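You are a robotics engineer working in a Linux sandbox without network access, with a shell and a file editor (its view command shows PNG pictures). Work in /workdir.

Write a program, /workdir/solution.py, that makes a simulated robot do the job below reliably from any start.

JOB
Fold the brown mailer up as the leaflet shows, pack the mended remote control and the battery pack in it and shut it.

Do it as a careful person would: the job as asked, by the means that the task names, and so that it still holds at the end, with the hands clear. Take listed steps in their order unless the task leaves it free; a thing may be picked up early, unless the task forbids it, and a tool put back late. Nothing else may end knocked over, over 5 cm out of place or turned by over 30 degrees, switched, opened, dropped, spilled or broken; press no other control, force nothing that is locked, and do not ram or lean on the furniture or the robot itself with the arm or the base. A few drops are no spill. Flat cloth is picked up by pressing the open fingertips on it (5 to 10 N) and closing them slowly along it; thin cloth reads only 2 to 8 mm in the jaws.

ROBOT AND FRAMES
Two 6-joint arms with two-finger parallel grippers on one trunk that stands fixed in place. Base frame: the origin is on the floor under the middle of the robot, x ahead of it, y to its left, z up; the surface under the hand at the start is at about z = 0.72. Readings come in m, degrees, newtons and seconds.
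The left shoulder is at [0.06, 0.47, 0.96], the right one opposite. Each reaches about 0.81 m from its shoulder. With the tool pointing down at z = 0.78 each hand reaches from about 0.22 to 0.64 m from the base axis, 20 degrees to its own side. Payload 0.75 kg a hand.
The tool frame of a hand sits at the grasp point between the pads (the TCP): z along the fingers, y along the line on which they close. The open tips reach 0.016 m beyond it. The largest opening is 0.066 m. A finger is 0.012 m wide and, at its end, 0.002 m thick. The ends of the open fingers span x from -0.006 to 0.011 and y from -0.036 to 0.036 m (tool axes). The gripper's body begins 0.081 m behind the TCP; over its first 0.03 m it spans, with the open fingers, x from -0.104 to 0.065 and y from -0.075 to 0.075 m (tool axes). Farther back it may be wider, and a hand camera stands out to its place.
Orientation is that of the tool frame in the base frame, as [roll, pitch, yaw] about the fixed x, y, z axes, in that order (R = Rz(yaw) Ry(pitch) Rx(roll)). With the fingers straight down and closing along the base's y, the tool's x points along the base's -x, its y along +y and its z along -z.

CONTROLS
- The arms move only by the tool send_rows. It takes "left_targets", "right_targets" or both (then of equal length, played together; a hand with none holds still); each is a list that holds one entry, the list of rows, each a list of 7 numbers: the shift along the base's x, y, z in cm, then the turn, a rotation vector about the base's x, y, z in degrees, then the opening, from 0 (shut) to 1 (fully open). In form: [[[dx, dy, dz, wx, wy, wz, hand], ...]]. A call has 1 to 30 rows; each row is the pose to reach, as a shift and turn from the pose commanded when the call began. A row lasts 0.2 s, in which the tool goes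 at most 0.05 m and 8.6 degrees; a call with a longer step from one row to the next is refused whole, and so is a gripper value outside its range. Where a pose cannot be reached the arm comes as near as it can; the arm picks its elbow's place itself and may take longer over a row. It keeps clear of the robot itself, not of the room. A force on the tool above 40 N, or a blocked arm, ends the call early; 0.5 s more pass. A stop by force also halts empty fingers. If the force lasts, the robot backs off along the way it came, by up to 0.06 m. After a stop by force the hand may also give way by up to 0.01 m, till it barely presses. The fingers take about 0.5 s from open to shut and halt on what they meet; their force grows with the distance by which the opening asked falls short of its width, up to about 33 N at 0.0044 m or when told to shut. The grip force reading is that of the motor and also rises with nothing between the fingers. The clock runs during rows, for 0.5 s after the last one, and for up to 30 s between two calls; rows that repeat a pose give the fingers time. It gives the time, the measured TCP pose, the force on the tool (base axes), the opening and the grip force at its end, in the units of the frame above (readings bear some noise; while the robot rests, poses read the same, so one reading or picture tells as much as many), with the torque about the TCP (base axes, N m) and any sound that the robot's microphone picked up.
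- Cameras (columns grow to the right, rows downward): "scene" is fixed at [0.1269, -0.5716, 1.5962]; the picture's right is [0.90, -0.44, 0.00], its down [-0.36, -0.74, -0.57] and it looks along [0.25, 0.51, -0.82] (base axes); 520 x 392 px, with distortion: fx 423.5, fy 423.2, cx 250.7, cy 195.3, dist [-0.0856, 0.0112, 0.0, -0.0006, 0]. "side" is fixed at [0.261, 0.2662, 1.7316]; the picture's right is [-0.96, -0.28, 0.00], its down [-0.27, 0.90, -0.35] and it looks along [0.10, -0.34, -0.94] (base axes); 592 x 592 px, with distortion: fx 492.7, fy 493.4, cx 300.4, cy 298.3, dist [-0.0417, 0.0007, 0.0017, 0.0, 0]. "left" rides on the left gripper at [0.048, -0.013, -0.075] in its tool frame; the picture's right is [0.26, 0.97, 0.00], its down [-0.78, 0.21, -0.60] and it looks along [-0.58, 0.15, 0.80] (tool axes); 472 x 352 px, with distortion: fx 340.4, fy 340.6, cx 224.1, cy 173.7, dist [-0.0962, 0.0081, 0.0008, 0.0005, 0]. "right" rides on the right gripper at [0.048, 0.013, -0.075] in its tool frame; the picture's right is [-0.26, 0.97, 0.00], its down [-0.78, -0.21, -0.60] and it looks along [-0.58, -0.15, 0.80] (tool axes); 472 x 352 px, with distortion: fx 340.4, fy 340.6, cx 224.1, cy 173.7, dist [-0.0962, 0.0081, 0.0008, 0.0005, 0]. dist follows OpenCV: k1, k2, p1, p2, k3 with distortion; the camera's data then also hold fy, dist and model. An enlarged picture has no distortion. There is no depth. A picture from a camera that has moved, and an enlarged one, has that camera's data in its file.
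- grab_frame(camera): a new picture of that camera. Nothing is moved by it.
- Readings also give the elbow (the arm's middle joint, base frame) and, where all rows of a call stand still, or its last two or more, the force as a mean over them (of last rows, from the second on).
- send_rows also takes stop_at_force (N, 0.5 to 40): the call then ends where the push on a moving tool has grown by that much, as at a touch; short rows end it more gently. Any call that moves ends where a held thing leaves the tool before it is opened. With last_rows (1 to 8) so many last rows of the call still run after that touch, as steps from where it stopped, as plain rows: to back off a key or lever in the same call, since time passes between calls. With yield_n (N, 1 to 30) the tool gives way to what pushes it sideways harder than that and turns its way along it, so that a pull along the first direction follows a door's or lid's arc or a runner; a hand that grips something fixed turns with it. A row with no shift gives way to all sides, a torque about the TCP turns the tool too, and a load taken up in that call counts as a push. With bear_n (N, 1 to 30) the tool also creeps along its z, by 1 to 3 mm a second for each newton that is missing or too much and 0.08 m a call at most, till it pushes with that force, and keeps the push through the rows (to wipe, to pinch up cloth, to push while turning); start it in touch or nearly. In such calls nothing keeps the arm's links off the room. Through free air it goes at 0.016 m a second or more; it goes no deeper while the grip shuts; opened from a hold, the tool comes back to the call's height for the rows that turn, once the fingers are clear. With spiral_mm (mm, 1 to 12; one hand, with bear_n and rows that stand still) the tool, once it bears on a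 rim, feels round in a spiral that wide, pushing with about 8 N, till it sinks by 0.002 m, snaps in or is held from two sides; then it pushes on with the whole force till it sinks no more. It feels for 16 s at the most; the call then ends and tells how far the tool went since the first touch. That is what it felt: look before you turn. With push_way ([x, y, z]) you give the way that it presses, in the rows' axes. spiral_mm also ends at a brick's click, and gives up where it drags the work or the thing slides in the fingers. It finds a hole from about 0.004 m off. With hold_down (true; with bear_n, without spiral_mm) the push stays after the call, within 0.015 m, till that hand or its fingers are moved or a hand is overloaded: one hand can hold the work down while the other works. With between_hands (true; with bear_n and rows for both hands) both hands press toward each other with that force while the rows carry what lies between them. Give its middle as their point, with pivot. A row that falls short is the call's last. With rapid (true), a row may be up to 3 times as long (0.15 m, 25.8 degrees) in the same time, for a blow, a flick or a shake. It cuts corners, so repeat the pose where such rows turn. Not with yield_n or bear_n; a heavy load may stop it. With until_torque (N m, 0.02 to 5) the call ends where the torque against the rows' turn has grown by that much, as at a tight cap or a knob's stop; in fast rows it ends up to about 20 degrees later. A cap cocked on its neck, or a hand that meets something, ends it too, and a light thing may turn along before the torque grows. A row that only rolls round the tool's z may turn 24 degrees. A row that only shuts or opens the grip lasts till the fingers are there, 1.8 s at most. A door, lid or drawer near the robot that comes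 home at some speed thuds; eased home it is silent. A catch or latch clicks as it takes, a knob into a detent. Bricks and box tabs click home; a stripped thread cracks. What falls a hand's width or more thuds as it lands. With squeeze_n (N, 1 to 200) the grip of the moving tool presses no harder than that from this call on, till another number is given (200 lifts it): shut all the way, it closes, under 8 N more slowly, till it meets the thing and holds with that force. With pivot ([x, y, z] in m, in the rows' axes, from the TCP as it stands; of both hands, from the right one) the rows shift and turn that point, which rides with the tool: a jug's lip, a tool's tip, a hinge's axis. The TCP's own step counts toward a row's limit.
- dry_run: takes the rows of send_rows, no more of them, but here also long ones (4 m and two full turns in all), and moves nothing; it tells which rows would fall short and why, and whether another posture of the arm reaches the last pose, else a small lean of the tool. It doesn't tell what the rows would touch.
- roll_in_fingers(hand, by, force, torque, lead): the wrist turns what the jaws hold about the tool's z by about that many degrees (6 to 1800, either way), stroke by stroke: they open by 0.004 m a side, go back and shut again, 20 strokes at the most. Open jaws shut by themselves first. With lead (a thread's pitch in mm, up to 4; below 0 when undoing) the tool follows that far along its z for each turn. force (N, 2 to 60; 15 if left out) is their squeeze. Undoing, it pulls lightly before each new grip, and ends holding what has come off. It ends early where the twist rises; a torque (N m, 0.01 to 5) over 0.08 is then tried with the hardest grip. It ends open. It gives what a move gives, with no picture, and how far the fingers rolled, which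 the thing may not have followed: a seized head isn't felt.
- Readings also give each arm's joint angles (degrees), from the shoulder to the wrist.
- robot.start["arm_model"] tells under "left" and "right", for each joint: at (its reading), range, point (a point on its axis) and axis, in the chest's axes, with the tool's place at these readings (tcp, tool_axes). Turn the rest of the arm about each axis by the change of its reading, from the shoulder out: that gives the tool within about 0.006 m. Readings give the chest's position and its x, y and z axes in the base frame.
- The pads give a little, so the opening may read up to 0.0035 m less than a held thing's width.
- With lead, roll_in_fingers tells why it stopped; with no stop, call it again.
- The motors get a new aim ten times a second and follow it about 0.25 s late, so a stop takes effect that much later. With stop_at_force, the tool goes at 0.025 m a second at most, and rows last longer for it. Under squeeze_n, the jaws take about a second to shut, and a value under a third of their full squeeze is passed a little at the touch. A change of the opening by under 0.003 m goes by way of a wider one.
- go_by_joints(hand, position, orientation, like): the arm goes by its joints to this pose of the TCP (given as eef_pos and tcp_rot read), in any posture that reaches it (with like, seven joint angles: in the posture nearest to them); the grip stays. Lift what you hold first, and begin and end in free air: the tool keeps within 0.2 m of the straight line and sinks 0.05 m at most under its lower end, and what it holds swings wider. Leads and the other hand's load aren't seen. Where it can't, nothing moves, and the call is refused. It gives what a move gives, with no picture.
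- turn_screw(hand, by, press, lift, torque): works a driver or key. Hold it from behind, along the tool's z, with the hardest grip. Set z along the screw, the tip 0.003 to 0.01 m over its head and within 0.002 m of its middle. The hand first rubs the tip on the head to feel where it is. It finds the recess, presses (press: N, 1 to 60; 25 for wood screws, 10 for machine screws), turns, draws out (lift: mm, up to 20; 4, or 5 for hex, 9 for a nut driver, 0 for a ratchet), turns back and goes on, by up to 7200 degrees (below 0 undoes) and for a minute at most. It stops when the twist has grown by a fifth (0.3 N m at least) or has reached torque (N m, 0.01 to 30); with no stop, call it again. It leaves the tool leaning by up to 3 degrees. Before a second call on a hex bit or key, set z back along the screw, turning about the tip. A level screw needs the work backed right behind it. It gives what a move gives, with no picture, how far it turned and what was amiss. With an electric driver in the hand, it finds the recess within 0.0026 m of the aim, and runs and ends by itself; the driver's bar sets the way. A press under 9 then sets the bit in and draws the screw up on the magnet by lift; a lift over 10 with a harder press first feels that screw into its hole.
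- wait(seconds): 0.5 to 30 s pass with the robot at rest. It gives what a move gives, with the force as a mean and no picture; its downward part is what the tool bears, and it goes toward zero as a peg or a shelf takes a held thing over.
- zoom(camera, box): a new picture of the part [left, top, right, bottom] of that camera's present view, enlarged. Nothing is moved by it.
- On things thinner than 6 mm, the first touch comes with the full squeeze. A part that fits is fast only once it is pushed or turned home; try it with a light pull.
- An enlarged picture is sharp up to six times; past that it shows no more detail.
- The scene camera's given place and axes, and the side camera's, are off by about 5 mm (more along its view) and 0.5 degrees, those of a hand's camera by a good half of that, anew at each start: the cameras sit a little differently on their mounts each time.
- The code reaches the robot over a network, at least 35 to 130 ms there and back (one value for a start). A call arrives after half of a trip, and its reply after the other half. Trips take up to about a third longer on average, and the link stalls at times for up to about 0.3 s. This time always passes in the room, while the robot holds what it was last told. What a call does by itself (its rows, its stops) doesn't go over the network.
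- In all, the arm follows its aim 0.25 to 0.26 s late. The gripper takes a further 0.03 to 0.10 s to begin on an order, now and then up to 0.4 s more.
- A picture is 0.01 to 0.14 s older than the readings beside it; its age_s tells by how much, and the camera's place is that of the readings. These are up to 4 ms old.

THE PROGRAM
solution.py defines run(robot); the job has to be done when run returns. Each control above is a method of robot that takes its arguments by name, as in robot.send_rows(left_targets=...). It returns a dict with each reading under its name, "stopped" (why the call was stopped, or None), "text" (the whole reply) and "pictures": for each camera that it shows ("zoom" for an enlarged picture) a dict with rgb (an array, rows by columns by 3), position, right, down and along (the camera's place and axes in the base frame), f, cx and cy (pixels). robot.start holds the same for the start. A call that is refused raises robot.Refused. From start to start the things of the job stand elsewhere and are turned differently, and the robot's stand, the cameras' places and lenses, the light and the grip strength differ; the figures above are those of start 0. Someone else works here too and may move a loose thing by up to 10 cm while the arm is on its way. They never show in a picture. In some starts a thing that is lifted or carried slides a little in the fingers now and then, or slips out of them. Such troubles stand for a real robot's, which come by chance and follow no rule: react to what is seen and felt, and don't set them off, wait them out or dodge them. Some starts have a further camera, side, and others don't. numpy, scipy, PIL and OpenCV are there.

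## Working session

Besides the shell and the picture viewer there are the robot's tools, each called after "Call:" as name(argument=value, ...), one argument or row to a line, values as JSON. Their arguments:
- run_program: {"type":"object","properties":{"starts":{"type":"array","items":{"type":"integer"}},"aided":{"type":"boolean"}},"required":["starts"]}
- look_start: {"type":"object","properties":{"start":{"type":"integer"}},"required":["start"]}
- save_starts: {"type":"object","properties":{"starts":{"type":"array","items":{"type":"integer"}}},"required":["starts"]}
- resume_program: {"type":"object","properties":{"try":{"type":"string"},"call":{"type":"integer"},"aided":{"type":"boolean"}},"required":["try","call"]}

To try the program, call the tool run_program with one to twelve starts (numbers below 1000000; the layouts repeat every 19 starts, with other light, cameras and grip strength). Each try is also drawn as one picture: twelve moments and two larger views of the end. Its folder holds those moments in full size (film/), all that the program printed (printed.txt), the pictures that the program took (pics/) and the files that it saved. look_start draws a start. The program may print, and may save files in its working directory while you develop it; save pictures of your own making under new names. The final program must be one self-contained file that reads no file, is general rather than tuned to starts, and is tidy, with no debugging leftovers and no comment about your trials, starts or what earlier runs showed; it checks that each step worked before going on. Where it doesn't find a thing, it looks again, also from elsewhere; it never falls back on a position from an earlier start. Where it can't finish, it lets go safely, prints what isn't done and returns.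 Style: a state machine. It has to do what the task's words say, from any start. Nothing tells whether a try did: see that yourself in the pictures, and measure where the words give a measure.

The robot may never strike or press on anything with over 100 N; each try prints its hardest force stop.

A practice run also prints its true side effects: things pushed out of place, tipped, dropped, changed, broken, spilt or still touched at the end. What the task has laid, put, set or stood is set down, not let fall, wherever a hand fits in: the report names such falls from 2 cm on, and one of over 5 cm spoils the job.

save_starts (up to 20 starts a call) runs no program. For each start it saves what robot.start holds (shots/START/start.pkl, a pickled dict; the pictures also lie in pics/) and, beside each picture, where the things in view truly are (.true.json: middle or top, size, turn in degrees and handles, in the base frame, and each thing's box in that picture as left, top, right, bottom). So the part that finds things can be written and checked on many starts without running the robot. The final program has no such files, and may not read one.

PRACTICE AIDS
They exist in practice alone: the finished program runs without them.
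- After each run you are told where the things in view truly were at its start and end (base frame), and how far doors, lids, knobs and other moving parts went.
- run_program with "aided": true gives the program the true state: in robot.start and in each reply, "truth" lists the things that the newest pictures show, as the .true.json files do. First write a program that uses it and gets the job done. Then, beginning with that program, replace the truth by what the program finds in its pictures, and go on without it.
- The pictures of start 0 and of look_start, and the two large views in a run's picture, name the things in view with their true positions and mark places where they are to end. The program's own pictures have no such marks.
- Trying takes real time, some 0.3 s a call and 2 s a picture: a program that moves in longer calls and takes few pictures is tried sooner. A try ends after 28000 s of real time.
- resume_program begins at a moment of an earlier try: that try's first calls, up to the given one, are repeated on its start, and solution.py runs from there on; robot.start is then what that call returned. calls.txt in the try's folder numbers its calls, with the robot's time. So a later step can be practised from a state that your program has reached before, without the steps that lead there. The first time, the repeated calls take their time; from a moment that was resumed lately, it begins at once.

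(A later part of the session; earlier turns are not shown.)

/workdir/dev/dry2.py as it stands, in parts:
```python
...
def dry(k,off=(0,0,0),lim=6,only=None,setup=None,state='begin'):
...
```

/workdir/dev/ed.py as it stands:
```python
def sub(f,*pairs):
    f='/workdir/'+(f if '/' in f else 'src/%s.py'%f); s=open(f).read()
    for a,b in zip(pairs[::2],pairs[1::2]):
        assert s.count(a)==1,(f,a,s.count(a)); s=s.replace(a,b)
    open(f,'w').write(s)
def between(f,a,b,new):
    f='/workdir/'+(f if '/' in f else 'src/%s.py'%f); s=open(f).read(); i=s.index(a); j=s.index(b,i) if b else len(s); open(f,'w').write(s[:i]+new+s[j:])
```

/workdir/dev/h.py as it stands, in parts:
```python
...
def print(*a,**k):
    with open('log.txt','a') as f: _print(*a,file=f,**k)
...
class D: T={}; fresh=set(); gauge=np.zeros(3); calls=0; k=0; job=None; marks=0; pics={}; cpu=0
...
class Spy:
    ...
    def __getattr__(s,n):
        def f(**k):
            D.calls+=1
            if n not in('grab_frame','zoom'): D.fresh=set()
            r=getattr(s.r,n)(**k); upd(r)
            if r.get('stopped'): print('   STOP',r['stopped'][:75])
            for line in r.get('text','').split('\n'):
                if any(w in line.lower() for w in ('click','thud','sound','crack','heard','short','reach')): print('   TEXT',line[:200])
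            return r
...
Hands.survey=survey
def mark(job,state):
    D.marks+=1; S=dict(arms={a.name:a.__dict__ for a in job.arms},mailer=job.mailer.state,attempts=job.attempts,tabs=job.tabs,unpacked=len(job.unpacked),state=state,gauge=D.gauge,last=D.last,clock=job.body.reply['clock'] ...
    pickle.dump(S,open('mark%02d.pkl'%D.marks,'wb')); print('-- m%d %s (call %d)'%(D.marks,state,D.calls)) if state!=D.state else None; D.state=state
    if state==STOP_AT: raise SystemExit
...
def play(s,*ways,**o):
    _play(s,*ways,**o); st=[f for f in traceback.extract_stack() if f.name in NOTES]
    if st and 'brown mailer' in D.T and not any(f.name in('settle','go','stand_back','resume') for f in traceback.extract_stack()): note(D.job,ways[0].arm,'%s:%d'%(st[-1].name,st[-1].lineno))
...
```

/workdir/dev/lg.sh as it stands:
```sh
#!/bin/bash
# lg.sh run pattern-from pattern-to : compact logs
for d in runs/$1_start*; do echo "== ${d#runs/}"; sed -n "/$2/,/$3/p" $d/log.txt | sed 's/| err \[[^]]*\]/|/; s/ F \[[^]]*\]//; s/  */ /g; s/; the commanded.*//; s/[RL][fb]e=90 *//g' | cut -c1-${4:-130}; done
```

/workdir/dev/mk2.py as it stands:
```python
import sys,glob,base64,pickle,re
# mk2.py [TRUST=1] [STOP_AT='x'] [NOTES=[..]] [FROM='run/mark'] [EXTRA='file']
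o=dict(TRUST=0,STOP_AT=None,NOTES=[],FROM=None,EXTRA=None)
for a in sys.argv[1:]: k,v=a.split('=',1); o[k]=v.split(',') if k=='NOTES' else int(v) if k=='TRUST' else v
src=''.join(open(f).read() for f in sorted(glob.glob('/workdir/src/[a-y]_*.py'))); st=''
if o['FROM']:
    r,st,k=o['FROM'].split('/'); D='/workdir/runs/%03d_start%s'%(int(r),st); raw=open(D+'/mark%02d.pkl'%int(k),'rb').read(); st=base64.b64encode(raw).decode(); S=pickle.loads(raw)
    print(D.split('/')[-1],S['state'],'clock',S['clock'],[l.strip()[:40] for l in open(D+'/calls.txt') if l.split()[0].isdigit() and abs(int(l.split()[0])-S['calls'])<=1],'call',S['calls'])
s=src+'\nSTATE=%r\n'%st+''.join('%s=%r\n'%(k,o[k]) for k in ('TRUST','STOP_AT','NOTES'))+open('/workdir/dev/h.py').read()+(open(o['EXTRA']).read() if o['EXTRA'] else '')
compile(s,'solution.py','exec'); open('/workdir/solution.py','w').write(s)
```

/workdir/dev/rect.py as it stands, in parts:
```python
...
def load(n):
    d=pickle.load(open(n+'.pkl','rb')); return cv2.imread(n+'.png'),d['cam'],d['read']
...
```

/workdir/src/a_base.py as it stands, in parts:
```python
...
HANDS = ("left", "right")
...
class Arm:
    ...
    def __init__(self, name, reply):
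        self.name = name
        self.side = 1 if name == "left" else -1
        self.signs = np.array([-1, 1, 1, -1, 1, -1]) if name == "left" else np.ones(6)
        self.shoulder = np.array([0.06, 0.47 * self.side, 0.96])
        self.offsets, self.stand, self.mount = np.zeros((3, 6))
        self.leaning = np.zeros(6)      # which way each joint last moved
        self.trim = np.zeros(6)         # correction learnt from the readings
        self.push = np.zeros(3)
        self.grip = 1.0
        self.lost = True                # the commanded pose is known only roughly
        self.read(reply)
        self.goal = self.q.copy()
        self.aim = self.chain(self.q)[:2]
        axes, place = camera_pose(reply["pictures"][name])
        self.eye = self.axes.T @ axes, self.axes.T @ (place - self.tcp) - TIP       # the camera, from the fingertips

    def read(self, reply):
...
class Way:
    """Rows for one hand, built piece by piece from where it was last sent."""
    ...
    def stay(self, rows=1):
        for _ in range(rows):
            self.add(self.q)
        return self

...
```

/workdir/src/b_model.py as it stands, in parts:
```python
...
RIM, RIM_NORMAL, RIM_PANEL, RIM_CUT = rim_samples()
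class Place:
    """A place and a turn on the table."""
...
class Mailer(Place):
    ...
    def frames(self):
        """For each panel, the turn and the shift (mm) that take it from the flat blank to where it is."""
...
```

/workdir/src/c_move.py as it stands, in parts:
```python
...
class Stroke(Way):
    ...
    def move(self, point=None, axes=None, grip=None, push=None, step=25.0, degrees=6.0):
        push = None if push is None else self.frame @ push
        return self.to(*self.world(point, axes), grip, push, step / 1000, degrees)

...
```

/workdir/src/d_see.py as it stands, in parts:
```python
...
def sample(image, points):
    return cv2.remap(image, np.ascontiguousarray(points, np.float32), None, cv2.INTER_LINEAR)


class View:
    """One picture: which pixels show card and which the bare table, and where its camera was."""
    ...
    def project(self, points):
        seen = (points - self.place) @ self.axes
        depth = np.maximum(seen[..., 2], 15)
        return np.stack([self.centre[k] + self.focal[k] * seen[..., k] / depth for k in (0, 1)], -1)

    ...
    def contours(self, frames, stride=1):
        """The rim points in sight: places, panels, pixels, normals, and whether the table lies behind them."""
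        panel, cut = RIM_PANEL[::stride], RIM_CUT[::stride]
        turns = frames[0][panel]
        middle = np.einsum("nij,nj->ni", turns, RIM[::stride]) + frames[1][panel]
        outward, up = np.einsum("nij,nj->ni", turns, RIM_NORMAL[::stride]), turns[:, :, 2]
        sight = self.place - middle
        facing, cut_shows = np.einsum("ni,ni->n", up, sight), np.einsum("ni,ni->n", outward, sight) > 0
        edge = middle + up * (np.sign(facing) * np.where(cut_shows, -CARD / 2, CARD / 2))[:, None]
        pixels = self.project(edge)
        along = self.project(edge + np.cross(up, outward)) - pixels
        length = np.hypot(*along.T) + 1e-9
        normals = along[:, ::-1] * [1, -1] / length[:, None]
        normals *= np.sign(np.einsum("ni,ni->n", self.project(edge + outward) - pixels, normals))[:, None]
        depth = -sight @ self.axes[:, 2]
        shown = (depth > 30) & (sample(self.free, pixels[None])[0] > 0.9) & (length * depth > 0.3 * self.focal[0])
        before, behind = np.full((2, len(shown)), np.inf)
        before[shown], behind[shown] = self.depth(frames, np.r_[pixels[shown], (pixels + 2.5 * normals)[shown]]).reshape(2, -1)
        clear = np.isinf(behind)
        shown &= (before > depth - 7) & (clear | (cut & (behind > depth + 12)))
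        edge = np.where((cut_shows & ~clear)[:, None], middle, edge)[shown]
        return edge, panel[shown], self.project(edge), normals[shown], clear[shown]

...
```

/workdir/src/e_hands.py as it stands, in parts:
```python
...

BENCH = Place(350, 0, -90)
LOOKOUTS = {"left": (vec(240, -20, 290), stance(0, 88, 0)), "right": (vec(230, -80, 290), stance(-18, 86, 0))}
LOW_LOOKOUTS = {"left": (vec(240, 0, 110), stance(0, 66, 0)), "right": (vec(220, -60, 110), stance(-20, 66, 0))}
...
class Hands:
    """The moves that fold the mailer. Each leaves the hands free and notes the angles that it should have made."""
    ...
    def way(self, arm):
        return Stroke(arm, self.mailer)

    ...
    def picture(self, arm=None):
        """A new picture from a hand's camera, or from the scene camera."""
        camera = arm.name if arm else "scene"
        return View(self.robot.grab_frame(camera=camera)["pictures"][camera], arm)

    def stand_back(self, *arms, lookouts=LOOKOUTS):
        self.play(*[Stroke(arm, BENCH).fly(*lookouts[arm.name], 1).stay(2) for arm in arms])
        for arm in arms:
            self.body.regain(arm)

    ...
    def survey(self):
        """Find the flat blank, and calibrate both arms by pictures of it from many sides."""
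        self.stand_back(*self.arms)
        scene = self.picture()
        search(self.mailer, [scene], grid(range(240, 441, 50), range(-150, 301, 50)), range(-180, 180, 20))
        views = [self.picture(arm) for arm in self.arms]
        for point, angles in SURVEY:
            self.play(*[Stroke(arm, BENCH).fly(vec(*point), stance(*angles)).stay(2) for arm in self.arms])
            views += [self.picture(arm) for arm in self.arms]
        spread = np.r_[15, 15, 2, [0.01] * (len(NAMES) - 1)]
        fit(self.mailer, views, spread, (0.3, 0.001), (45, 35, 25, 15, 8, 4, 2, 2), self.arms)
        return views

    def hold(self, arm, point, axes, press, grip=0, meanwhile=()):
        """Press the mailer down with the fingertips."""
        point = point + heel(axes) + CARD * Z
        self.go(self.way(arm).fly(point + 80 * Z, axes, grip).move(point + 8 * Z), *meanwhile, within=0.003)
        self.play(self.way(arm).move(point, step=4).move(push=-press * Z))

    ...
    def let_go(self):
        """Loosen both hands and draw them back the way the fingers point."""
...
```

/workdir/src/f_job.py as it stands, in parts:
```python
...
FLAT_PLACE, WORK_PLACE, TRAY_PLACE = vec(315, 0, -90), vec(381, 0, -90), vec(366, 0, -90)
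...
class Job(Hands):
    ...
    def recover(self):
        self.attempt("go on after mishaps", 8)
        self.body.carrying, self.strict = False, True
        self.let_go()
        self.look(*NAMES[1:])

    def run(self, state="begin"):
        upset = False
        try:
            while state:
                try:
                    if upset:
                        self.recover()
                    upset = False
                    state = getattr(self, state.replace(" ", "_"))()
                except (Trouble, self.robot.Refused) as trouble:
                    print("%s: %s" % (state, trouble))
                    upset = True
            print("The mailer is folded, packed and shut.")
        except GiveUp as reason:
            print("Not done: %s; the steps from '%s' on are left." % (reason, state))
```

```bash
cd /workdir; dev/lg.sh 089 "m.* shut" "XXXX" 120 | grep -v "1599\|1611"
```

```text
== 089_start24
-- m28 shut (call 329)
 lower_lid:1578 l miss [0.8 4.6 2.9] op 34.1 box [ 0.4 -0.7 0. ] back=88 lid=33 flap=125 Rw=91 Lw=89
 lower_lid:1584 l miss [1. 5.2 1.9] op 38.7 box [ 0.3 -0.5 0.2] back=91 lid=37 flap=125 Rw=91 Lw=89
 lower_lid:1584 l miss [ 1.4 0.7 -3. ] op 39.7 box [-0.4 -0. 0.5] back=91 lid=54 flap=124 Rw=91 Lw=89
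 lower_lid:1584 l miss [ 1.7 0.9 -4.1] op 38.5 box [-1.2 0.6 1.4] back=91 lid=69 flap=126 Rw=91 Lw=89
 lower_lid:1590 l miss [ 3.1 1.7 -5. ] op 65.8 box [-1.6 1. 1.6] back=91 lid=79 flap=98 Rw=91 Lw=89
 shut_lid:1605 r miss [ 0.1 0.3 -0.7] op 45.9 box [-1.5 0.9 1.3] back=91 lid=80 flap=98 Rw=91 Lw=89
 shut_lid:1609 l miss [ 1.5 -1.2 -1.4] op 65.8 box [-1.4 0.9 1.4] back=91 lid=91 flap=88 Lw=89
look38 793s [362.4 -2.1 -90.8] back=91 lid=91 Rw=91 Lw=89 | lid=-5 Lo=4 q0.98 
The mailer is folded, packed and shut.
== 089_start25
-- m26 shut (call 305)
 lower_lid:1578 r miss [0.2 5.5 2. ] op 34.8 box [-0. -0.3 0. ] back=89 lid=31 flap=128
 lower_lid:1584 r miss [1.2 4.2 0.9] op 36.2 box [-0.2 -0.4 -0.1] back=91 lid=38 flap=129
 STOP stopped in row 3 (right hand): the held thing left the tool
 lower_lid:1584 r miss [-0.5 -0.9 -2.9] op 37.1 box [-0.2 -0.5 -0.1] back=91 lid=56 flap=125
 lower_lid:1584 r miss [ 0.6 0. -3.5] op 39.0 box [ 0.3 -1.4 0.2] back=91 lid=69 flap=122
 lower_lid:1590 r miss [ 4.3 -0.5 -7.3] op 65.9 box [-2.9 -2.3 -1. ] back=91 lid=81 flap=96
 shut_lid:1605 l miss [-3.5 3.9 10.1] op 46.7 box [-2.7 -2.8 -0.9] back=91 lid=82 flap=96
 shut_lid:1609 r miss [ 0. -2.2 -1. ] op 66.0 box [-2.7 -2.8 -0.9] back=91 lid=91 flap=88
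look32 715s [367.2 -0.9 -90.6] back=91 lid=91 Rw=90 Lw=93 | lid=-5 q0.99 
The mailer is folded, packed and shut.
== 089_start27
-- m26 shut (call 319)
 lower_lid:1578 l miss [-0.4 8.9 4.6] op 34.7 box [ 0.5 -1.7 0.2] lid=33 flap=125 Lw=92
 lower_lid:1584 l miss [-0.2 6.4 3.3] op 34.1 box [ 0.1 -1.7 0.3] back=89 lid=39 flap=129 Lw=92
 lower_lid:1584 l miss [-1.3 1.3 -1.2] op 34.9 box [-0.1 -1.7 0.4] back=91 lid=54 flap=129 Lw=92
 lower_lid:1584 l miss [-1.6 -1.9 -3.5] op 39.0 box [-0.3 -1.4 0.5] back=91 lid=69 flap=120 Lw=92
 lower_lid:1590 l miss [ 1.3 6. -2.2] op 65.7 box [-0.5 -0.8 0.6] back=91 lid=76 flap=99 Lw=92
 shut_lid:1605 r miss [-2. 0.6 -1.8] op 45.6 box [-0.5 -0.7 0.6] back=91 lid=76 flap=99 Lw=92
 shut_lid:1609 l miss [-0.1 1.5 -1.8] op 65.7 box [-0.5 -0.7 0.6] back=91 lid=91 flap=88 Lw=92
look33 740s [366.3 -0.7 -89.8] back=91 lid=91 Rw=90 Lw=92 | lid=-5 q0.83 
The mailer is folded, packed and shut.
== 089_start28
-- m27 shut (call 344)
 lower_lid:1578 l miss [-0.6 2.4 1.3] op 36.1 box [ 0.2 -0.8 0.4] lid=38 flap=118 Rw=94
 lower_lid:1584 l miss [-0.3 2.2 1.1] op 36.5 box [ 0.1 -0.8 0.4] lid=47 flap=118 Rw=94
 lower_lid:1584 l miss [-0.4 -0.4 -1.9] op 36.6 box [ 0.3 -0.8 0.3] lid=62 flap=116 Rw=94
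 lower_lid:1584 l miss [ 0.5 0.3 -1.7] op 38.1 box [ 0.2 -0.8 0.3] lid=74 flap=112 Rw=94
 lower_lid:1590 l miss [ 3.5 0.7 -4.6] op 65.7 box [ 2.1 -1. -0.9] lid=84 flap=93 Rw=94
 shut_lid:1605 r miss [-0.5 4.7 -0.4] op 45.7 box [ 2.3 -1.1 -1.2] lid=84 flap=93 Rw=94
 shut_lid:1609 l miss [ 2. -1.8 -2.9] op 65.8 box [ 2.3 -1.1 -1.1] lid=96 flap=83
look38 797s [374.3 -6.1 -91.7] lid=96 Rw=94 Lw=91 | lid=-4 Rw=-4 q0.99 
The mailer is folded, packed and shut.
== 089_start29
-- m26 shut (call 303)
 lower_lid:1578 r miss [ 3.5 4.2 -1.3] op 37.4 box [-1. -1.2 -1. ] back=91 lid=29 flap=129 Rw=93 Lw=91
 lower_lid:1584 r miss [ 3.5 4.7 -0.1] op 37.2 box [-1.1 -1.3 -1. ] back=91 lid=38 flap=130 Rw=93 Lw=91
 lower_lid:1584 r miss [ 3.3 0.6 -3. ] op 37.3 box [-1.1 -1.3 -1. ] back=91 lid=55 flap=128 Rw=93 Lw=91
 lower_lid:1584 r miss [ 4.4 -1.2 -5. ] op 37.3 box [-2.8 -2.4 -2. ] back=91 lid=70 flap=126 Rw=93 Lw=91
 lower_lid:1590 r miss [ 4.8 -0.6 -5.2] op 66.1 box [-3. -2.8 -2.2] back=91 lid=80 flap=98 Rw=93 Lw=91
 shut_lid:1605 l miss [ 0.5 -0.7 -0.4] op 47.1 box [-3. -2.8 -1.9] back=91 lid=81 flap=97 Rw=93 Lw=91
 shut_lid:1609 r miss [ 3.1 -2.6 -0.8] op 66.1 box [-2.9 -2.8 -2. ] back=91 lid=91 flap=88 Rw=93
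look31 705s [375.2 -3.7 -90. ] back=91 lid=91 Rw=93 Lw=91 | lid=-5 Ro=4 q0.95 
The mailer is folded, packed and shut.
== 089_start33
-- m27 shut (call 344)
 lower_lid:1578 r miss [0.3 4. 3.8] op 36.4 box [ 0.3 0.1 -0.1] back=88 lid=33 flap=121 Rw=93 Lw=94
 lower_lid:1584 r miss [0.3 2.4 1.9] op 36.9 box [ 0.2 0. -0.2] back=88 lid=44 flap=122 Rw=93 Lw=94
 lower_lid:1584 r miss [ 0.3 -1.1 -0.4] op 36.9 box [-0. 0. -0.3] back=88 lid=58 flap=120 Rw=93 Lw=94
 lower_lid:1584 r miss [ 0.5 -0.9 -1.9] op 36.7 box [-0.1 0. -0.3] back=90 lid=70 flap=121 Rw=93 Lw=94
 lower_lid:1590 r miss [ 3.2 0.7 -2.4] op 65.6 box [ 0.1 0. -0.3] back=91 lid=78 flap=98 Rw=92 Lw=94
 shut_lid:1605 l miss [ 0.5 3.2 -1.9] op 45.8 box [ 0.3 -0.1 0. ] back=91 lid=78 flap=98 Rw=92 Lw=94
 shut_lid:1609 r miss [ 1.5 -1.9 -1.1] op 66.0 box [ 0.5 -0.1 -0. ] back=91 lid=91 flap=88 Rw=92
look36 786s [368.6 -2. -89.9] back=91 lid=91 Rw=92 Lw=94 | lid=-4 Ro=4 Lw=-4 q0.96 
The mailer is folded, packed and shut.
== 089_start34
-- m30 shut (call 373)
look41 814s [365.8 -0.4 -90.1] | Lw=5 q0.89 
 lower_lid:1578 l miss [-0.6 1.8 2. ] op 36.3 box [ 0.2 -0.3 0.1] lid=35 flap=120 Lw=92
 lower_lid:1584 l miss [-0. 1.3 1.3] op 36.6 box [ 0. -0.3 0.1] lid=44 flap=120 Lw=92
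 lower_lid:1584 l miss [-0.2 -2. -1.9] op 36.6 box [ 0.2 -0.3 0.1] lid=59 flap=119 Lw=92
 lower_lid:1584 l miss [ 1. -0.9 -2.9] op 36.6 box [ 0.9 -0.3 -0.3] back=91 lid=70 flap=119 Lw=92
 lower_lid:1590 l miss [ 2.9 -1.8 -5.8] op 66.0 box [ 0.8 -0.3 -0.2] back=91 lid=81 flap=97 Lw=92
 shut_lid:1605 r miss [ 0.5 -0.5 -1.5] op 46.9 box [ 1. -0.3 -0.1] back=91 lid=81 flap=97 Lw=92
 shut_lid:1609 l miss [ 0.1 -1.9 -1.7] op 66.1 box [ 0.9 -0.3 -0.1] back=91 lid=91 flap=88 Lw=92
look42 856s [366.5 -0.4 -90.4] back=91 lid=91 Rw=92 Lw=92 | lid=-4 Ro=4 q0.95 
The mailer is folded, packed and shut.
== 089_start37
-- m28 shut (call 327)
 lower_lid:1578 r miss [2.7 5.4 1.5] op 36.2 box [ 0. -0.6 -0.2] lid=29 flap=127
 STOP stopped in row 4 (right hand): the held thing left the tool
 lower_lid:1584 r miss [ 5. 4. -0.2] op 34.2 box [-3.6 -2.9 -1.8] lid=37 flap=135
 lower_lid:1584 r miss [ 3.3 1. -2.4] op 39.8 box [-4.5 -3.4 -2.3] lid=52 flap=130
 lower_lid:1584 r miss [ 3.7 -0.3 -3.4] op 38.9 box [-6.4 -4.4 -3.4] lid=67 flap=131
 lower_lid:1590 r miss [ 4.8 1.6 -3.2] op 66.1 box [-7.6 -5.1 -4.2] lid=77 flap=99
 shut_lid:1605 l miss [-3.5 4.4 8. ] op 45.9 box [-7.4 -5.2 -4.3] lid=78 flap=99
 shut_lid:1609 r miss [ 2.9 -2.1 -0.5] op 66.1 box [-7.4 -5.2 -4.3] lid=91 flap=88
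look34 809s [370.5 -4.2 -90.9] back=91 lid=90 Rw=91 Lw=92 | lid=-4 q0.86 
The mailer is folded, packed and shut.
```

```bash
cd /workdir; for s in 24 34; do sed -n '/m.* pack/,/m.* shut/p' runs/089_start$s/log.txt | cut -c1-150; done;  sed -n '/m.* lid_fl/,/m.* shut/p' runs/089_start37/log.txt | cut -c1-150; sed -n '/m.* lid_up/,/m.* front/p' runs/089_start28/log.txt | cut -c1-150;  sed -n '/m.* side_cr/,/m.* lid_up/p' runs/089_start24/log.txt | cut -c1-150
```

```text
-- m21 pack (call 227)
look21 522s [367.5  -0.4 -90.2]  | err [-0.9  0.9 -0.4]  q0.96 
item22 remote 1.00 [ 332.2 -366.9    4.8] z 0.728 err [ 0.8 -0.1  0.2] 16 [100.   96.1  69.3]
item23 remote 0.97 [ 332.2 -366.9    4.8] z 0.728 err [-1.2 -0.1 -0.8] 16 [100.   89.7  59.4]
item24 local 1.00 [ 331. -367.    6.] [62.5 78.8 72.8]
look25 558s [363.5  -5.4 -91.4] lid=8 flap=1 Rw=-1 Lw=0 | err [-1.1  1.  -0.3] lid=4 q0.96 
item26 local 0.61 [350.6   0.6 -90.6] [100.   47.9  25.3]
item27 batter 1.00 [ 476.1 -389.5  -97.2] z 0.728 err [-0.1  0.5 -0.8] 16 [100.   68.  115.8]
item28 batter 1.00 [ 476.1 -389.5  -97.2] z 0.728 err [-0.1  0.5  1.2] 16 [100.   82.4 201.3]
item29 local 1.00 [ 476. -389.   82.] [100.   66.2 275.2]
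   STOP stopped in row 10 (right hand): the held thing left the tool; the commanded
pack: stopped in row 10 (right hand): the held thing left the tool; the commanded pose is now the measured one
look30 585s [363.5  -5.4 -91.4]  | err [-1.3  1.1 -0.2] lid=4 q0.96 
item31 batter 1.00 [ 466.1 -383.4  -79.2] z 0.728 err [-0.1 -0.6  1.2] 16 [100.   69.6 112.8]
item32 batter 1.00 [ 466.1 -383.4  -79.2] z 0.728 err [-0.1  0.4  1.2] 16 [100.   78.9 154.8]
item33 local 1.00 [ 466. -383.  102.] [100.   89.7 247.7]
look34 631s [363.5  -5.4 -91.4] flap=1 Rw=-1 Lw=0 | err [-1.2  1.  -0.3]  q0.95 
item35 local 1.00 [395.1  -5.2 -91.6] [100.   90.3 160.2]
-- m25 lid_flaps (call 287)
look36 680s [364.9  -7.8 -91.7] back=85 lid=9 flap=0 Rw=-1 Lw=89 | err [-0.4  0.6 -0.2] Lw=5 q0.89 
look37 748s [364.1  -3.7 -92.2] back=84 lid=7 flap=51 Rw=91 Lw=89 | err [-0.5  0.5  0.1] Rw=6 Lw=9 Lo=4 q0.93 
-- m28 shut (call 329)
The mailer is folded, packed and shut.
-- m23 pack (call 281)
item26 remote 1.00 [ 258.5 -321.1    5.9] z 0.728 err [ 0.5  0.1 -0.4] 16 [100.   95.7  83.7]
item27 remote 0.97 [ 258.5 -321.1    5.9] z 0.728 err [-1.5 -0.9 -0.4] 16 [100.   66.9  68. ]
item28 local 0.98 [ 257.  -322.     6.5] [63.7 81.6 69.2]
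look29 633s [375.7   0.8 -86. ] front=86 flap=1 Rw=-1 Lw=-0 | err [-0.7  0.2 -0.1]  q0.94 
item30 local 0.56 [362.7   5.3 -85.9] [100.   44.8  23. ]
item31 batter 1.00 [ 487.4 -386.5  -76.1] z 0.728 err [ 0.6  1.5 -1.9] 16 [100.   60.1 103.7]
item32 batter 1.00 [ 487.4 -386.5  -76.1] z 0.728 err [0.6 0.5 0.1] 16 [100.   76.2 163.4]
item33 local 0.00 [ 492. -386.   94.] [  98.8 -100.     4.1]
item34 batter 1.00 [ 456.5 -321.4  -76.1] z 0.728 err [1.5 0.4 0.6] 16 [100.   65.   94.5]
item35 batter 1.00 [ 456.5 -321.4  -76.1] z 0.728 err [ 0.5  0.4 -0.9] 16 [100.   74.8 149.4]
item36 local 0.99 [ 457. -321.  104.] [ 95.   51.9 217.2]
look37 683s [375.7   0.8 -86. ] flap=1 Rw=-1 Lw=-0 | err [-0.6  0.1 -0.1]  q0.94 
item38 local 1.00 [407.9   1.2 -84.1] [100.   85.4 140.9]
-- m27 lid_flaps (call 329)
look39 734s [377.9  -1.  -85.9] back=84 lid=8 flap=1 Rw=-1 Lw=92 Lt=82 Li=97 | err [-0.8  0.2 -0.1] Rw=-4 q0.92 
look40 799s [379.7   1.8 -85.7] back=85 lid=9 flap=52 Rw=92 Lw=92 | err [-0.5  0.2  0.2] Lw=5 q0.94 
-- m30 shut (call 373)
The mailer is folded, packed and shut.
-- m24 lid_flaps (call 270)
look31 661s [377.3  -3.2 -86.8] back=84 lid=8 flap=1 Rw=-1 Lw=92 | err [-0.6  0.1 -0.1] Rw=-4 q0.88 
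look32 729s [378.8   1.  -86.5] back=85 lid=7 flap=52 Rw=88 Lw=92 | err [0.  0.4 0.1]  q0.89 
look33 761s [378.2   0.2 -86.8] back=87 lid=7 flap=52 Rw=91 Lw=92 | err [-0.3  0.5  0. ]  q0.87 
-- m28 shut (call 327)
-- m5 lid_up (call 66)
look07 127s [297.8   2.7 -88. ] back=0 lid=0 | err [-0.2 -0.4 -0. ]  q0.98 
look08 136s [310.8   1.3 -88.9]  | err [-0.4 -0.8 -0.1]  q0.97 
look09 174s [310.   -0.2 -87.7] back=35 lid=4 | err [-0.4 -0.6 -0. ]  q0.88 
-- m8 front_wall (call 104)
-- m2 side_creases (call 30)
look03 39s [314.4   4.1 -90.6]  | err [-0.2  0.1  0. ]  q0.96 
look04 59s [309.2   2.9 -90.7] Rt=7 | err [-0.  -0.3 -0. ]  q0.97 
look05 78s [306.6   5.1 -89.2] Rt=15 | err [-0.3  0.1 -0.1] Rt=-4 q0.97 
look06 87s [313.6   1.9 -89.8]  | err [-0.4 -0.1  0. ] Rt=-4 q0.95 
look07 107s [309.5   3.2 -89.9] Lt=12 | err [-0.1  0.2 -0. ] Rt=-4 Li=4 q0.97 
-- m6 lid_up (call 76)
```

View /workdir/runs/089_start28/film.png

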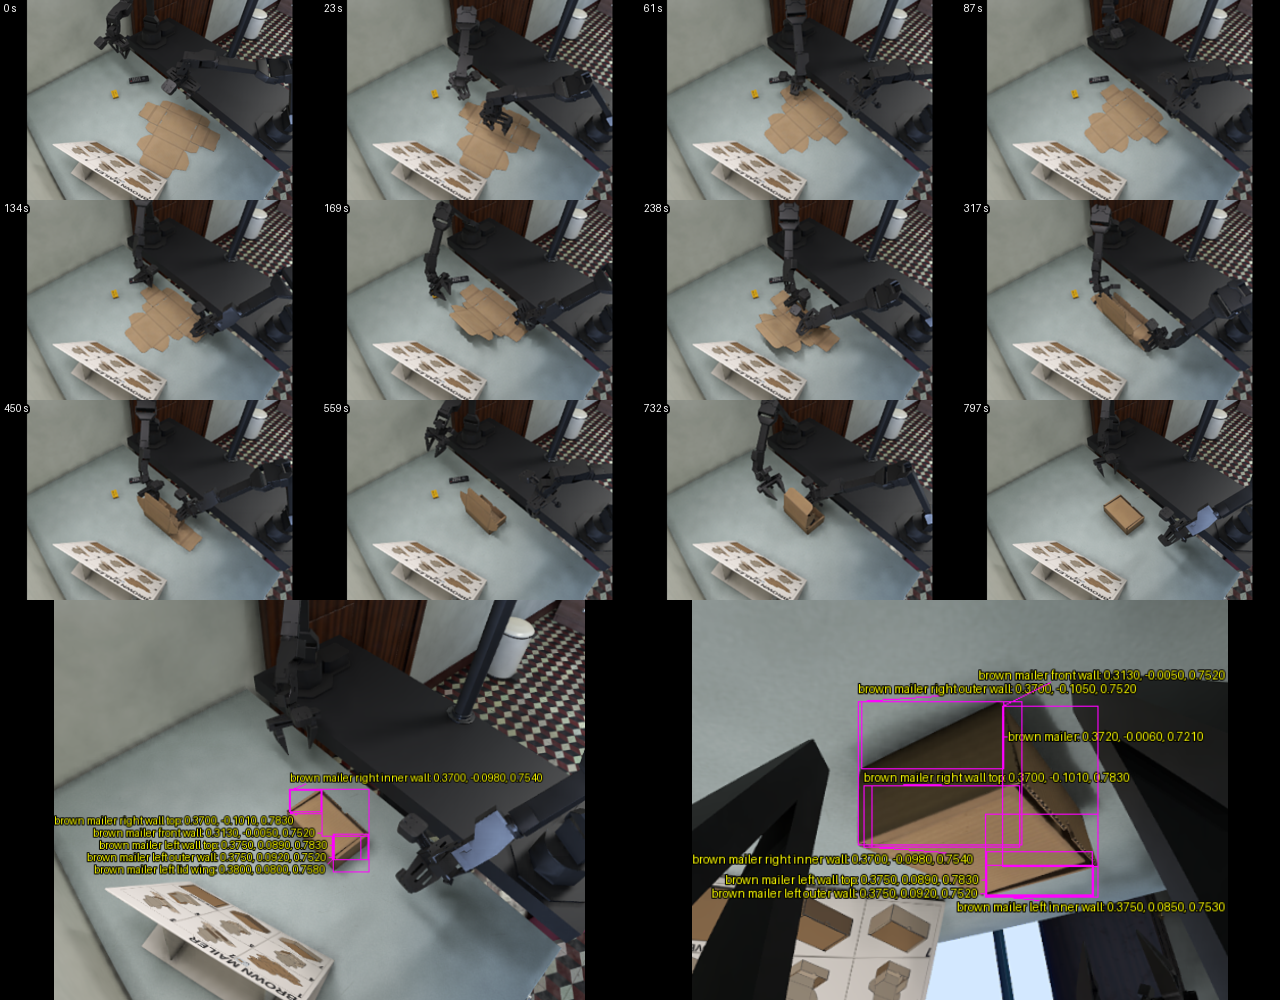

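```bash
cd /workdir; cat dev/dry2.py; cat dev/dry3.py
```

```text
# dry run of the production moves: perfect arms; reach, slab, table, card, hand-hand
exec(open('/workdir/dev/lib.py').read()); import traceback
g=open('/workdir/dev/geo.py').read(); exec(g[g.index('def boxpts'):])
from scipy.spatial import cKDTree
EXEMPT={'raise_back':'back lid flap wing','fold_front':'front','fold_back':'back lid flap wing','fold_ear':'ear','right_front':'front','right_back':'back','raise_side':'outer top inner ear','roll_side':'outer top inner ear','clamp':'front','unclamp':'front','fold_flap':'flap','fold_wing':'wing','pinch_wing':'wing lid','shut_lid':'lid flap wing back','pinch_up':'top inner'}
def short(n): return n if isinstance(n,str) else ('R' if n[1]>0 else 'L')+''.join(w[0] for w in n[0].split())
def dry(k,off=(0,0,0),lim=6,only=None,setup=None,state='begin'):
    class Rb: start=pickle.load(open('/workdir/shots/%d/start.pkl'%k,'rb')); Refused=KeyError
    t=json.load(open(glob.glob('/workdir/shots/%d/pics/*scene.true.json'%k)[0])); t=t if isinstance(t,list) else t.get('things',t)
    for f in glob.glob('/workdir/shots/%d/pics/*.true.json'%k): u=json.load(open(f)); t+=u if isinstance(u,list) else u['things']
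    T={x['name']:x for x in t}; secs=[0]; seen=set()
    def play(s,*ways,**o):
        n=max(len(w.rows) for w in ways); secs[0]+=0.2*n+0.6; worst={}; st=[f for f in traceback.extract_stack() if f.filename.endswith(('e_hands.py','f_job.py'))]; fn=[f.name for f in st]
        ex=' '.join(EXEMPT.get(f,'') for f in fn).split(); m=job.mailer; FR=m.frames()
        def put(k,v,i,l=''):
            if k not in worst or v<worst[k][0]: worst[k]=(round(float(v)),i,str(l))
        for w in ways: w.stay(n-len(w.rows))
        for i in range(n):
            for w in ways: a=w.arm; a.q=a.goal=w.rows[i][0]; a.grip=w.rows[i][1]; a.push=w.rows[i][2]; a.opening=0.066*a.grip
            if only and not set(only)&set(fn): continue
            C={}
            for h,a in s.arms.items(): tip,R=a.pose(); P,L=handpts(66*a.grip,-a.side); C[h]=tip*1000+P@R.T,L
            for w in ways:
                a=w.arm; P,L=C[a.name]; h=a.name[0]; q=a.q
                put(h+'room',np.degrees(min((q-JOINT_LOW).min(),(JOINT_HIGH-q).min(),abs(q[4]),q[2]-0.3)),i,np.degrees(q).round())
                mm=(L!='tip')&(L!='fing'); z=P[mm,2]-720; put(h+'table',z.min(),i,L[mm][z.argmin()])
                kk=np.maximum(P[:,0]-185,P[:,2]-840); put(h+'slab',kk.min(),i,L[kk.argmin()])
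                for name,Rp,tp,poly in zip(NAMES,*FR,OUTLINES):
                    if abs(Rp[2,2]-1)<1e-3 and tp[2]<725 or any(z in str(name) for z in ex): continue
                    p=(P-tp)@Rp; mm=(np.abs(p[:,2]-1.5)<9)&(L!='tip')
                    if mm.any(): sd=polyd(p[mm,:2],poly); dd=np.hypot(np.maximum(sd,0),p[mm,2]-1.5)-1.5; put(h+':'+short(name),dd.min()+4,i,L[mm][dd.argmin()])
            D=cKDTree(C['left'][0]).query(C['right'][0][::2])[0]; put('hands',D.min()-4-20*('survey' in fn),i,C['right'][1][::2][D.argmin()])
        if s.__dict__.get('width') and a.grip==0: a.opening=s.width/1000
        if fn[-1]=='nip': ways[0].arm.opening=0.06
        bad={k:v for k,v in worst.items() if v[0]<lim}; key=(st[-1].lineno,tuple(bad))
        if bad and key not in seen: seen.add(key); print(k,'>'.join(fn[1:]),st[-1].lineno,'of',n,bad)
    Body.play=play; Body.regain=Body.take=Body.settle=lambda s,*a,**k:None; Body.wait=lambda s,t:secs.__setitem__(0,secs[0]+t)
    job=Job(Rb); job.picture=lambda arm=None:None; first=[1]; G=globals()
    def measure(m,v,c,e):
        if m['front']>80 and first: first.pop(); m.state[:3]+=off; 
        if m['back ear',-1]>80 and m['front']==86: m['front']=m['back']=80
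        job.body.width=0; job.tabs.update(left=2*(only!=['press_side']),right=2*(only!=['press_side'])); return True
    def search(m,*a): x=T['brown mailer']; m.state[:3]=*np.array(x['centre'][:2])*1000,x['yaw']
    def spot(it,v): x=[T[n] for n in T if it.name in n][0]; it.state[:]=*np.array(x['centre'][:2])*1000,x['yaw']+90*(it.colour=='dark'); job.body.width=it.size[it.colour=='dark']; return True
    Item.showing=lambda *a:1; G.update(climb=lambda *a:0,measure=measure,search=search,spot=spot,fit=lambda *a,**k:None)
    def rec(): traceback.print_exc(limit=-4); raise GiveUp('dry')
    job.recover=lambda:(_ for _ in ()).throw(GiveUp('dry'))
    add=Way.add
    def add2(s,q):
        try: add0(s,q)
        except Trouble: print(k,'UNREACHABLE',[(f.name,f.lineno) for f in traceback.extract_stack() if f.filename.endswith(('e_hands.py','f_job.py'))][1:],None if q is None else np.degrees(q),np.degrees(s.q)); raise
    Way.add=add2
    if setup: setup(job)
    job.run(state); print(k,'%.0f s'%secs[0])
add0=Way.add
if __name__=='__main__':
    for k in eval(sys.argv[1]): dry(k,*[eval(a) for a in sys.argv[2:]])
# dry3.py state  dist deg : dry run from a state with the box off by up to the tolerance
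import sys; A=sys.argv; __name__='x'; exec(open('/workdir/dev/dry2.py').read())
SPRUNG=A[1]=='sprung'; st=A[1].replace('sprung','side walls'); d,a=float(A[2]),float(A[3]); only=eval(A[4]) if A[4:] else None
def mkset(off):
    def setup(job):
        m=job.mailer; m.state[:3]=(WORK_PLACE if st in('ears','front wall','back wall','walls upright') else TRAY_PLACE)+off; job.__dict__.update({} if only and 'slide' in only else dict(bring_to=lambda *a:None)); order=['front wall','back wall','ears','walls upright','side walls','pack','lid flaps','shut','retry']; n=order.index(st)-3
        m['front']=86; m['back']=83; m['lid']=0
        for s in (1,-1):
            m['top',s]=12
            if n>-1: m['front ear',s]=m['back ear',s]=88
            if n>1: m['outer',s],m['top',s],m['inner',s]=90,81,98; m['front']=89
            if n>3: m['wing',s]=93; m['flap']=55
        if n==-3: m['front'],m['back']=0,36
        if n==-2: m['back']=36
        if n==0: m['front']=m['back']=79
        if SPRUNG:
            for s in (1,-1): m['outer',s]=m['top',s]=m['inner',s]=52
        if n>4: m['lid']=54; m['back']=91
        job.tabs.update(left=2*(n!=1),right=2*(n!=1)); job.stand_back(*job.arms)
    return setup
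for off in [(d,0,a),(d,0,-a),(-d,0,a),(-d,0,-a),(0,d,a),(0,d,-a),(0,-d,a),(0,-d,-a)]:
    print(off,end=' '); dry(0,(0,0,0),2,only,mkset(np.array(off)),st.replace('retry','shut'))
```

```bash
cd /workdir; cat > /tmp/sh.py <<'E'
import sys; A=sys.argv; __name__='x'; exec(open('/workdir/dev/dry2.py').read())
P0=[p.copy() for p in (FLAT_PLACE,WORK_PLACE,TRAY_PLACE,BENCH.state)]
for sh in eval(A[1]):
    print('=====',sh)
    for p,q in zip((FLAT_PLACE,WORK_PLACE,TRAY_PLACE,BENCH.state),P0): p[:]=q+sh
    dry(0,(0,0,0),3)
E
timeout 550 python3 /tmp/sh.py "[(0,30,0),(0,50,0),(0,70,0),(0,50,-8)]" 2>&1 | cut -c1-210
```

```text
===== (0, 30, 0)
The mailer is folded, packed and shut.
0 619 s
===== (0, 50, 0)
The mailer is folded, packed and shut.
0 620 s
===== (0, 70, 0)
0 lid_up>raise_back 171 of 9 {'rroom': (0, 6, '[ 34.  70.  49.  71.  38. 169.]')}
0 front_wall>pinch_up 158 of 4 {'rroom': (1, 3, '[ 48.  69.  42.  38.  91. -45.]')}
0 back_wall>fold_back 227 of 33 {'rroom': (1, 2, '[ 29.  69.  52. 108.  56. 106.]')}
0 UNREACHABLE [('pack', 164), ('put', 382)] [  65.1   70.    32.2  -24.3   68.5 -107.8] [  65.4   68.3   34.1  -24.4   68.5 -107.3]
pack: the right arm cannot reach there
Not done: dry; the steps from 'pack' on are left.
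0 467 s
===== (0, 50, -8)
0 UNREACHABLE [('begin', 55), ('survey', 65)] [  62.3  -21.1  156.5 -179.    15.4  -90.8] [  63.8  -20.3  156.6 -171.9   17.1  -88.2]
begin: the right arm cannot reach there
Not done: dry; the steps from 'begin' on are left.
0 12 s
```

```bash
cd /workdir; cat > /tmp/sw.py <<'E'
import sys; A=sys.argv; __name__='x'; s=open('/workdir/dev/dry2.py').read()
s=s.replace("            for w in ways:\n                a=w.arm;","            sweep(C,m,fn)\n            for w in ways:\n                a=w.arm;"); exec(s)
Hm=np.full((500,750),99.)
def sweep(C,m,fn):
    if 'pack' in fn: return
    FR=m.frames(); R=np.einsum('nij,nj->ni',FR[0][RIM_PANEL],RIM)+FR[1][RIM_PANEL]
    P=np.vstack([C['left'][0],C['right'][0]]+([R] if abs(m.state[2]+90)<1 else [])); P=P[P[:,2]<720+45]
    np.minimum.at(Hm,(((1000-P[:,0])/2).astype(int),((800-P[:,1])/2).astype(int)),P[:,2]-720)
for p in (FLAT_PLACE,WORK_PLACE,TRAY_PLACE,BENCH.state): p[1]+=45
dry(0,(0,0,0),3)
Hm=cv2.erode(Hm,np.ones((5,5)))
S=pickle.load(open('/workdir/shots/17/start.pkl','rb')); out=[]
for cam in ('side',):
    v=View(S['pictures'][cam]); ys,xs=np.meshgrid(np.arange(800,-700,-2.),np.arange(1000,0,-2.))
    im=sample(v.rgb,v.project(np.dstack([xs,ys,np.full(xs.shape,720.)])))[...,::-1].copy()
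    im[Hm<45]=im[Hm<45]*0.6+(100,0,0); im[Hm<24]=im[Hm<24]*0.6+(0,0,100)
    for x in range(0,1001,100): cv2.line(im,(0,(1000-x)//2),(750,(1000-x)//2),(255,0,0),1); cv2.putText(im,str(x),(52,(1000-x)//2-2),0,.3,(0,255,255))
    for y in range(-700,801,100): cv2.line(im,((800-y)//2,0),((800-y)//2,500),(255,0,0),1); cv2.putText(im,str(y),((800-y)//2+2,495),0,.3,(0,255,255))
    for sg in (1,-1): cv2.circle(im,((800-470*sg)//2,470),290,(0,255,0))
    out.append(cv2.resize(im[100:,50:680],None,fx=1.8,fy=1.8))
cv2.imwrite('/workdir/view/m.png',np.vstack(out))
E
python3 /tmp/sw.py
```

```text
The mailer is folded, packed and shut.
0 619 s
```

View /workdir/view/m.png

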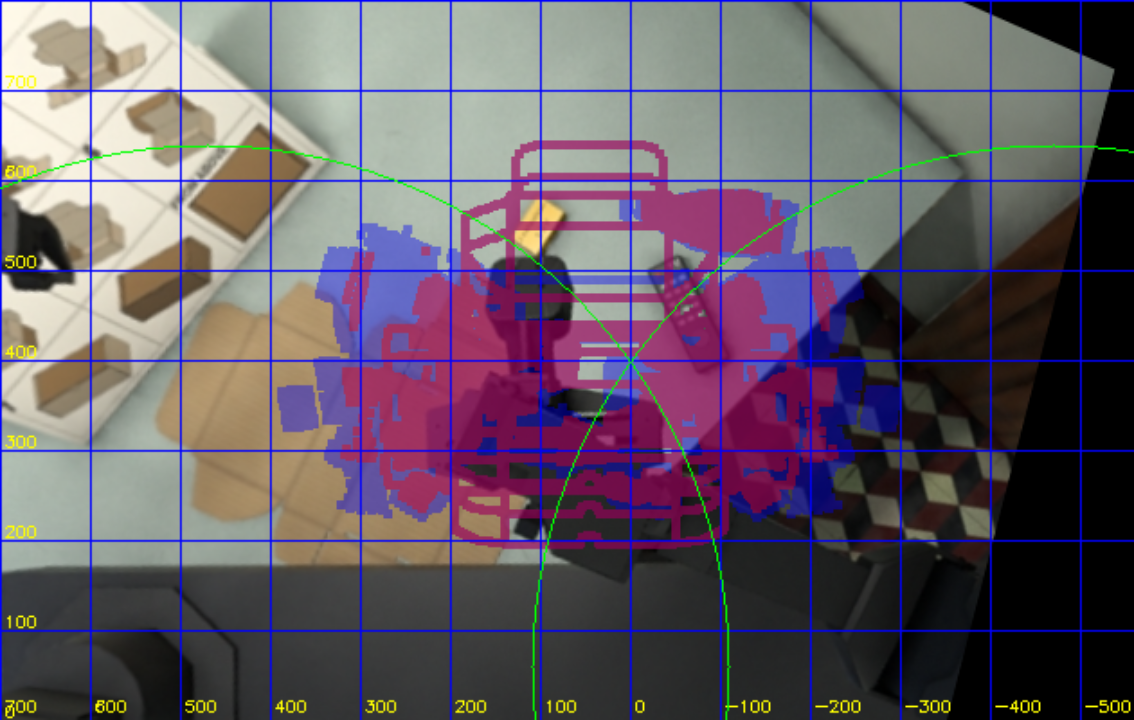

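```bash
cd /workdir; cat > /tmp/e.py <<'E'
exec(open('/workdir/dev/ed.py').read())
sub('e_hands','''    def hold(self, arm, point, axes, press, grip=0, meanwhile=()):
        """Press the mailer down with the fingertips."""
''','''    def press(self, arm, point, force):
        """Set the fingertips down and press, less hard where the reading nears the robot's limit."""
        self.play(self.way(arm).move(point, step=4).move(push=-0.5 * force * Z))
        spare = 0.7 * (FORCE_LIMIT - np.linalg.norm(arm.force))
        self.play(self.way(arm).move(push=-min(force, 0.5 * force + spare) * Z))

    def hold(self, arm, point, axes, press, grip=0, meanwhile=()):
        """Hold the mailer down with the fingertips."""
''','''*meanwhile, within=0.003)
        self.play(self.way(arm).move(point, step=4).move(push=-press * Z))''','''*meanwhile, within=0.003)
        self.press(arm, point, press)''',
'''BENCH = Place(350, 0, -90)
''','''FORCE_LIMIT = 37
BENCH = Place(350, 0, -90)
''','''        self.stand_back(*self.arms)
        scene = self.picture()
''','''        self.mailer.state[3:] = 0
        for arm in self.arms:
            arm.offsets, arm.stand, arm.mount = np.zeros((3, 6))
        self.stand_back(*self.arms)
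        scene = self.picture()
''')
sub('f_job','''        except GiveUp as reason:
''','''        except GiveUp as reason:
            with suppress(Trouble, self.robot.Refused):
                self.let_go()
                self.stand_back(*self.arms)
''','self.body.carrying, self.strict = False, True\n','self.strict = True\n')
sub('dev/h.py','''            if r.get('stopped'): print('   STOP',r['stopped'][:75])
''','''            wh='>'.join(f.name for f in traceback.extract_stack() if f.name in vars(Hands))
            if r.get('stopped'): print('   STOP',wh,r['stopped'][11:80].split(';')[0])
            for h in HANDS:
                F=np.linalg.norm(r.get(h+'_wrist_force',[0]))
                if n=='send_rows' and F>20: open('force.txt','a').write('%d %s %s %.0f\\n'%(D.calls,wh,h,F))
''','''def mark(job''','''_nip=Hands.nip
def nip(s,arm,pinch,tilt,*a):
    w=_nip(s,arm,pinch,tilt,*a); print('   nip',arm.name[0],tilt,'%.1f'%w,s.way(arm).miss); return w
Hands.nip=nip
def mark(job''')
E
python3 /tmp/e.py; grep -n "carrying" src/*.py
```

```text
src/a_base.py:276:        self.clicks, self.carrying = 0, False
src/a_base.py:349:        if stop and self.carrying:
src/e_hands.py:386:        self.body.carrying = True
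src/e_hands.py:393:        self.body.carrying = False
src/e_hands.py:478:        way, self.body.carrying = Way(self.right), False
src/e_hands.py:485:        if self.body.carrying:
```

```bash
cd /workdir; cat > /tmp/e.py <<'E'
exec(open('/workdir/dev/ed.py').read())
sub('e_hands','''        way, self.body.carrying = Way(self.right), False
        if self.right.opening > 0.01:
''','''        self.body.carrying = False
        self.play(Way(self.right).stay(4))
        way = Way(self.right)
        if self.right.opening > 0.01:
''')
E
python3 /tmp/e.py; python3 dev/dry2.py "[0]" "(0,0,0)" 3; python3 dev/mk2.py
```

```text
The mailer is folded, packed and shut.
0 624 s
```

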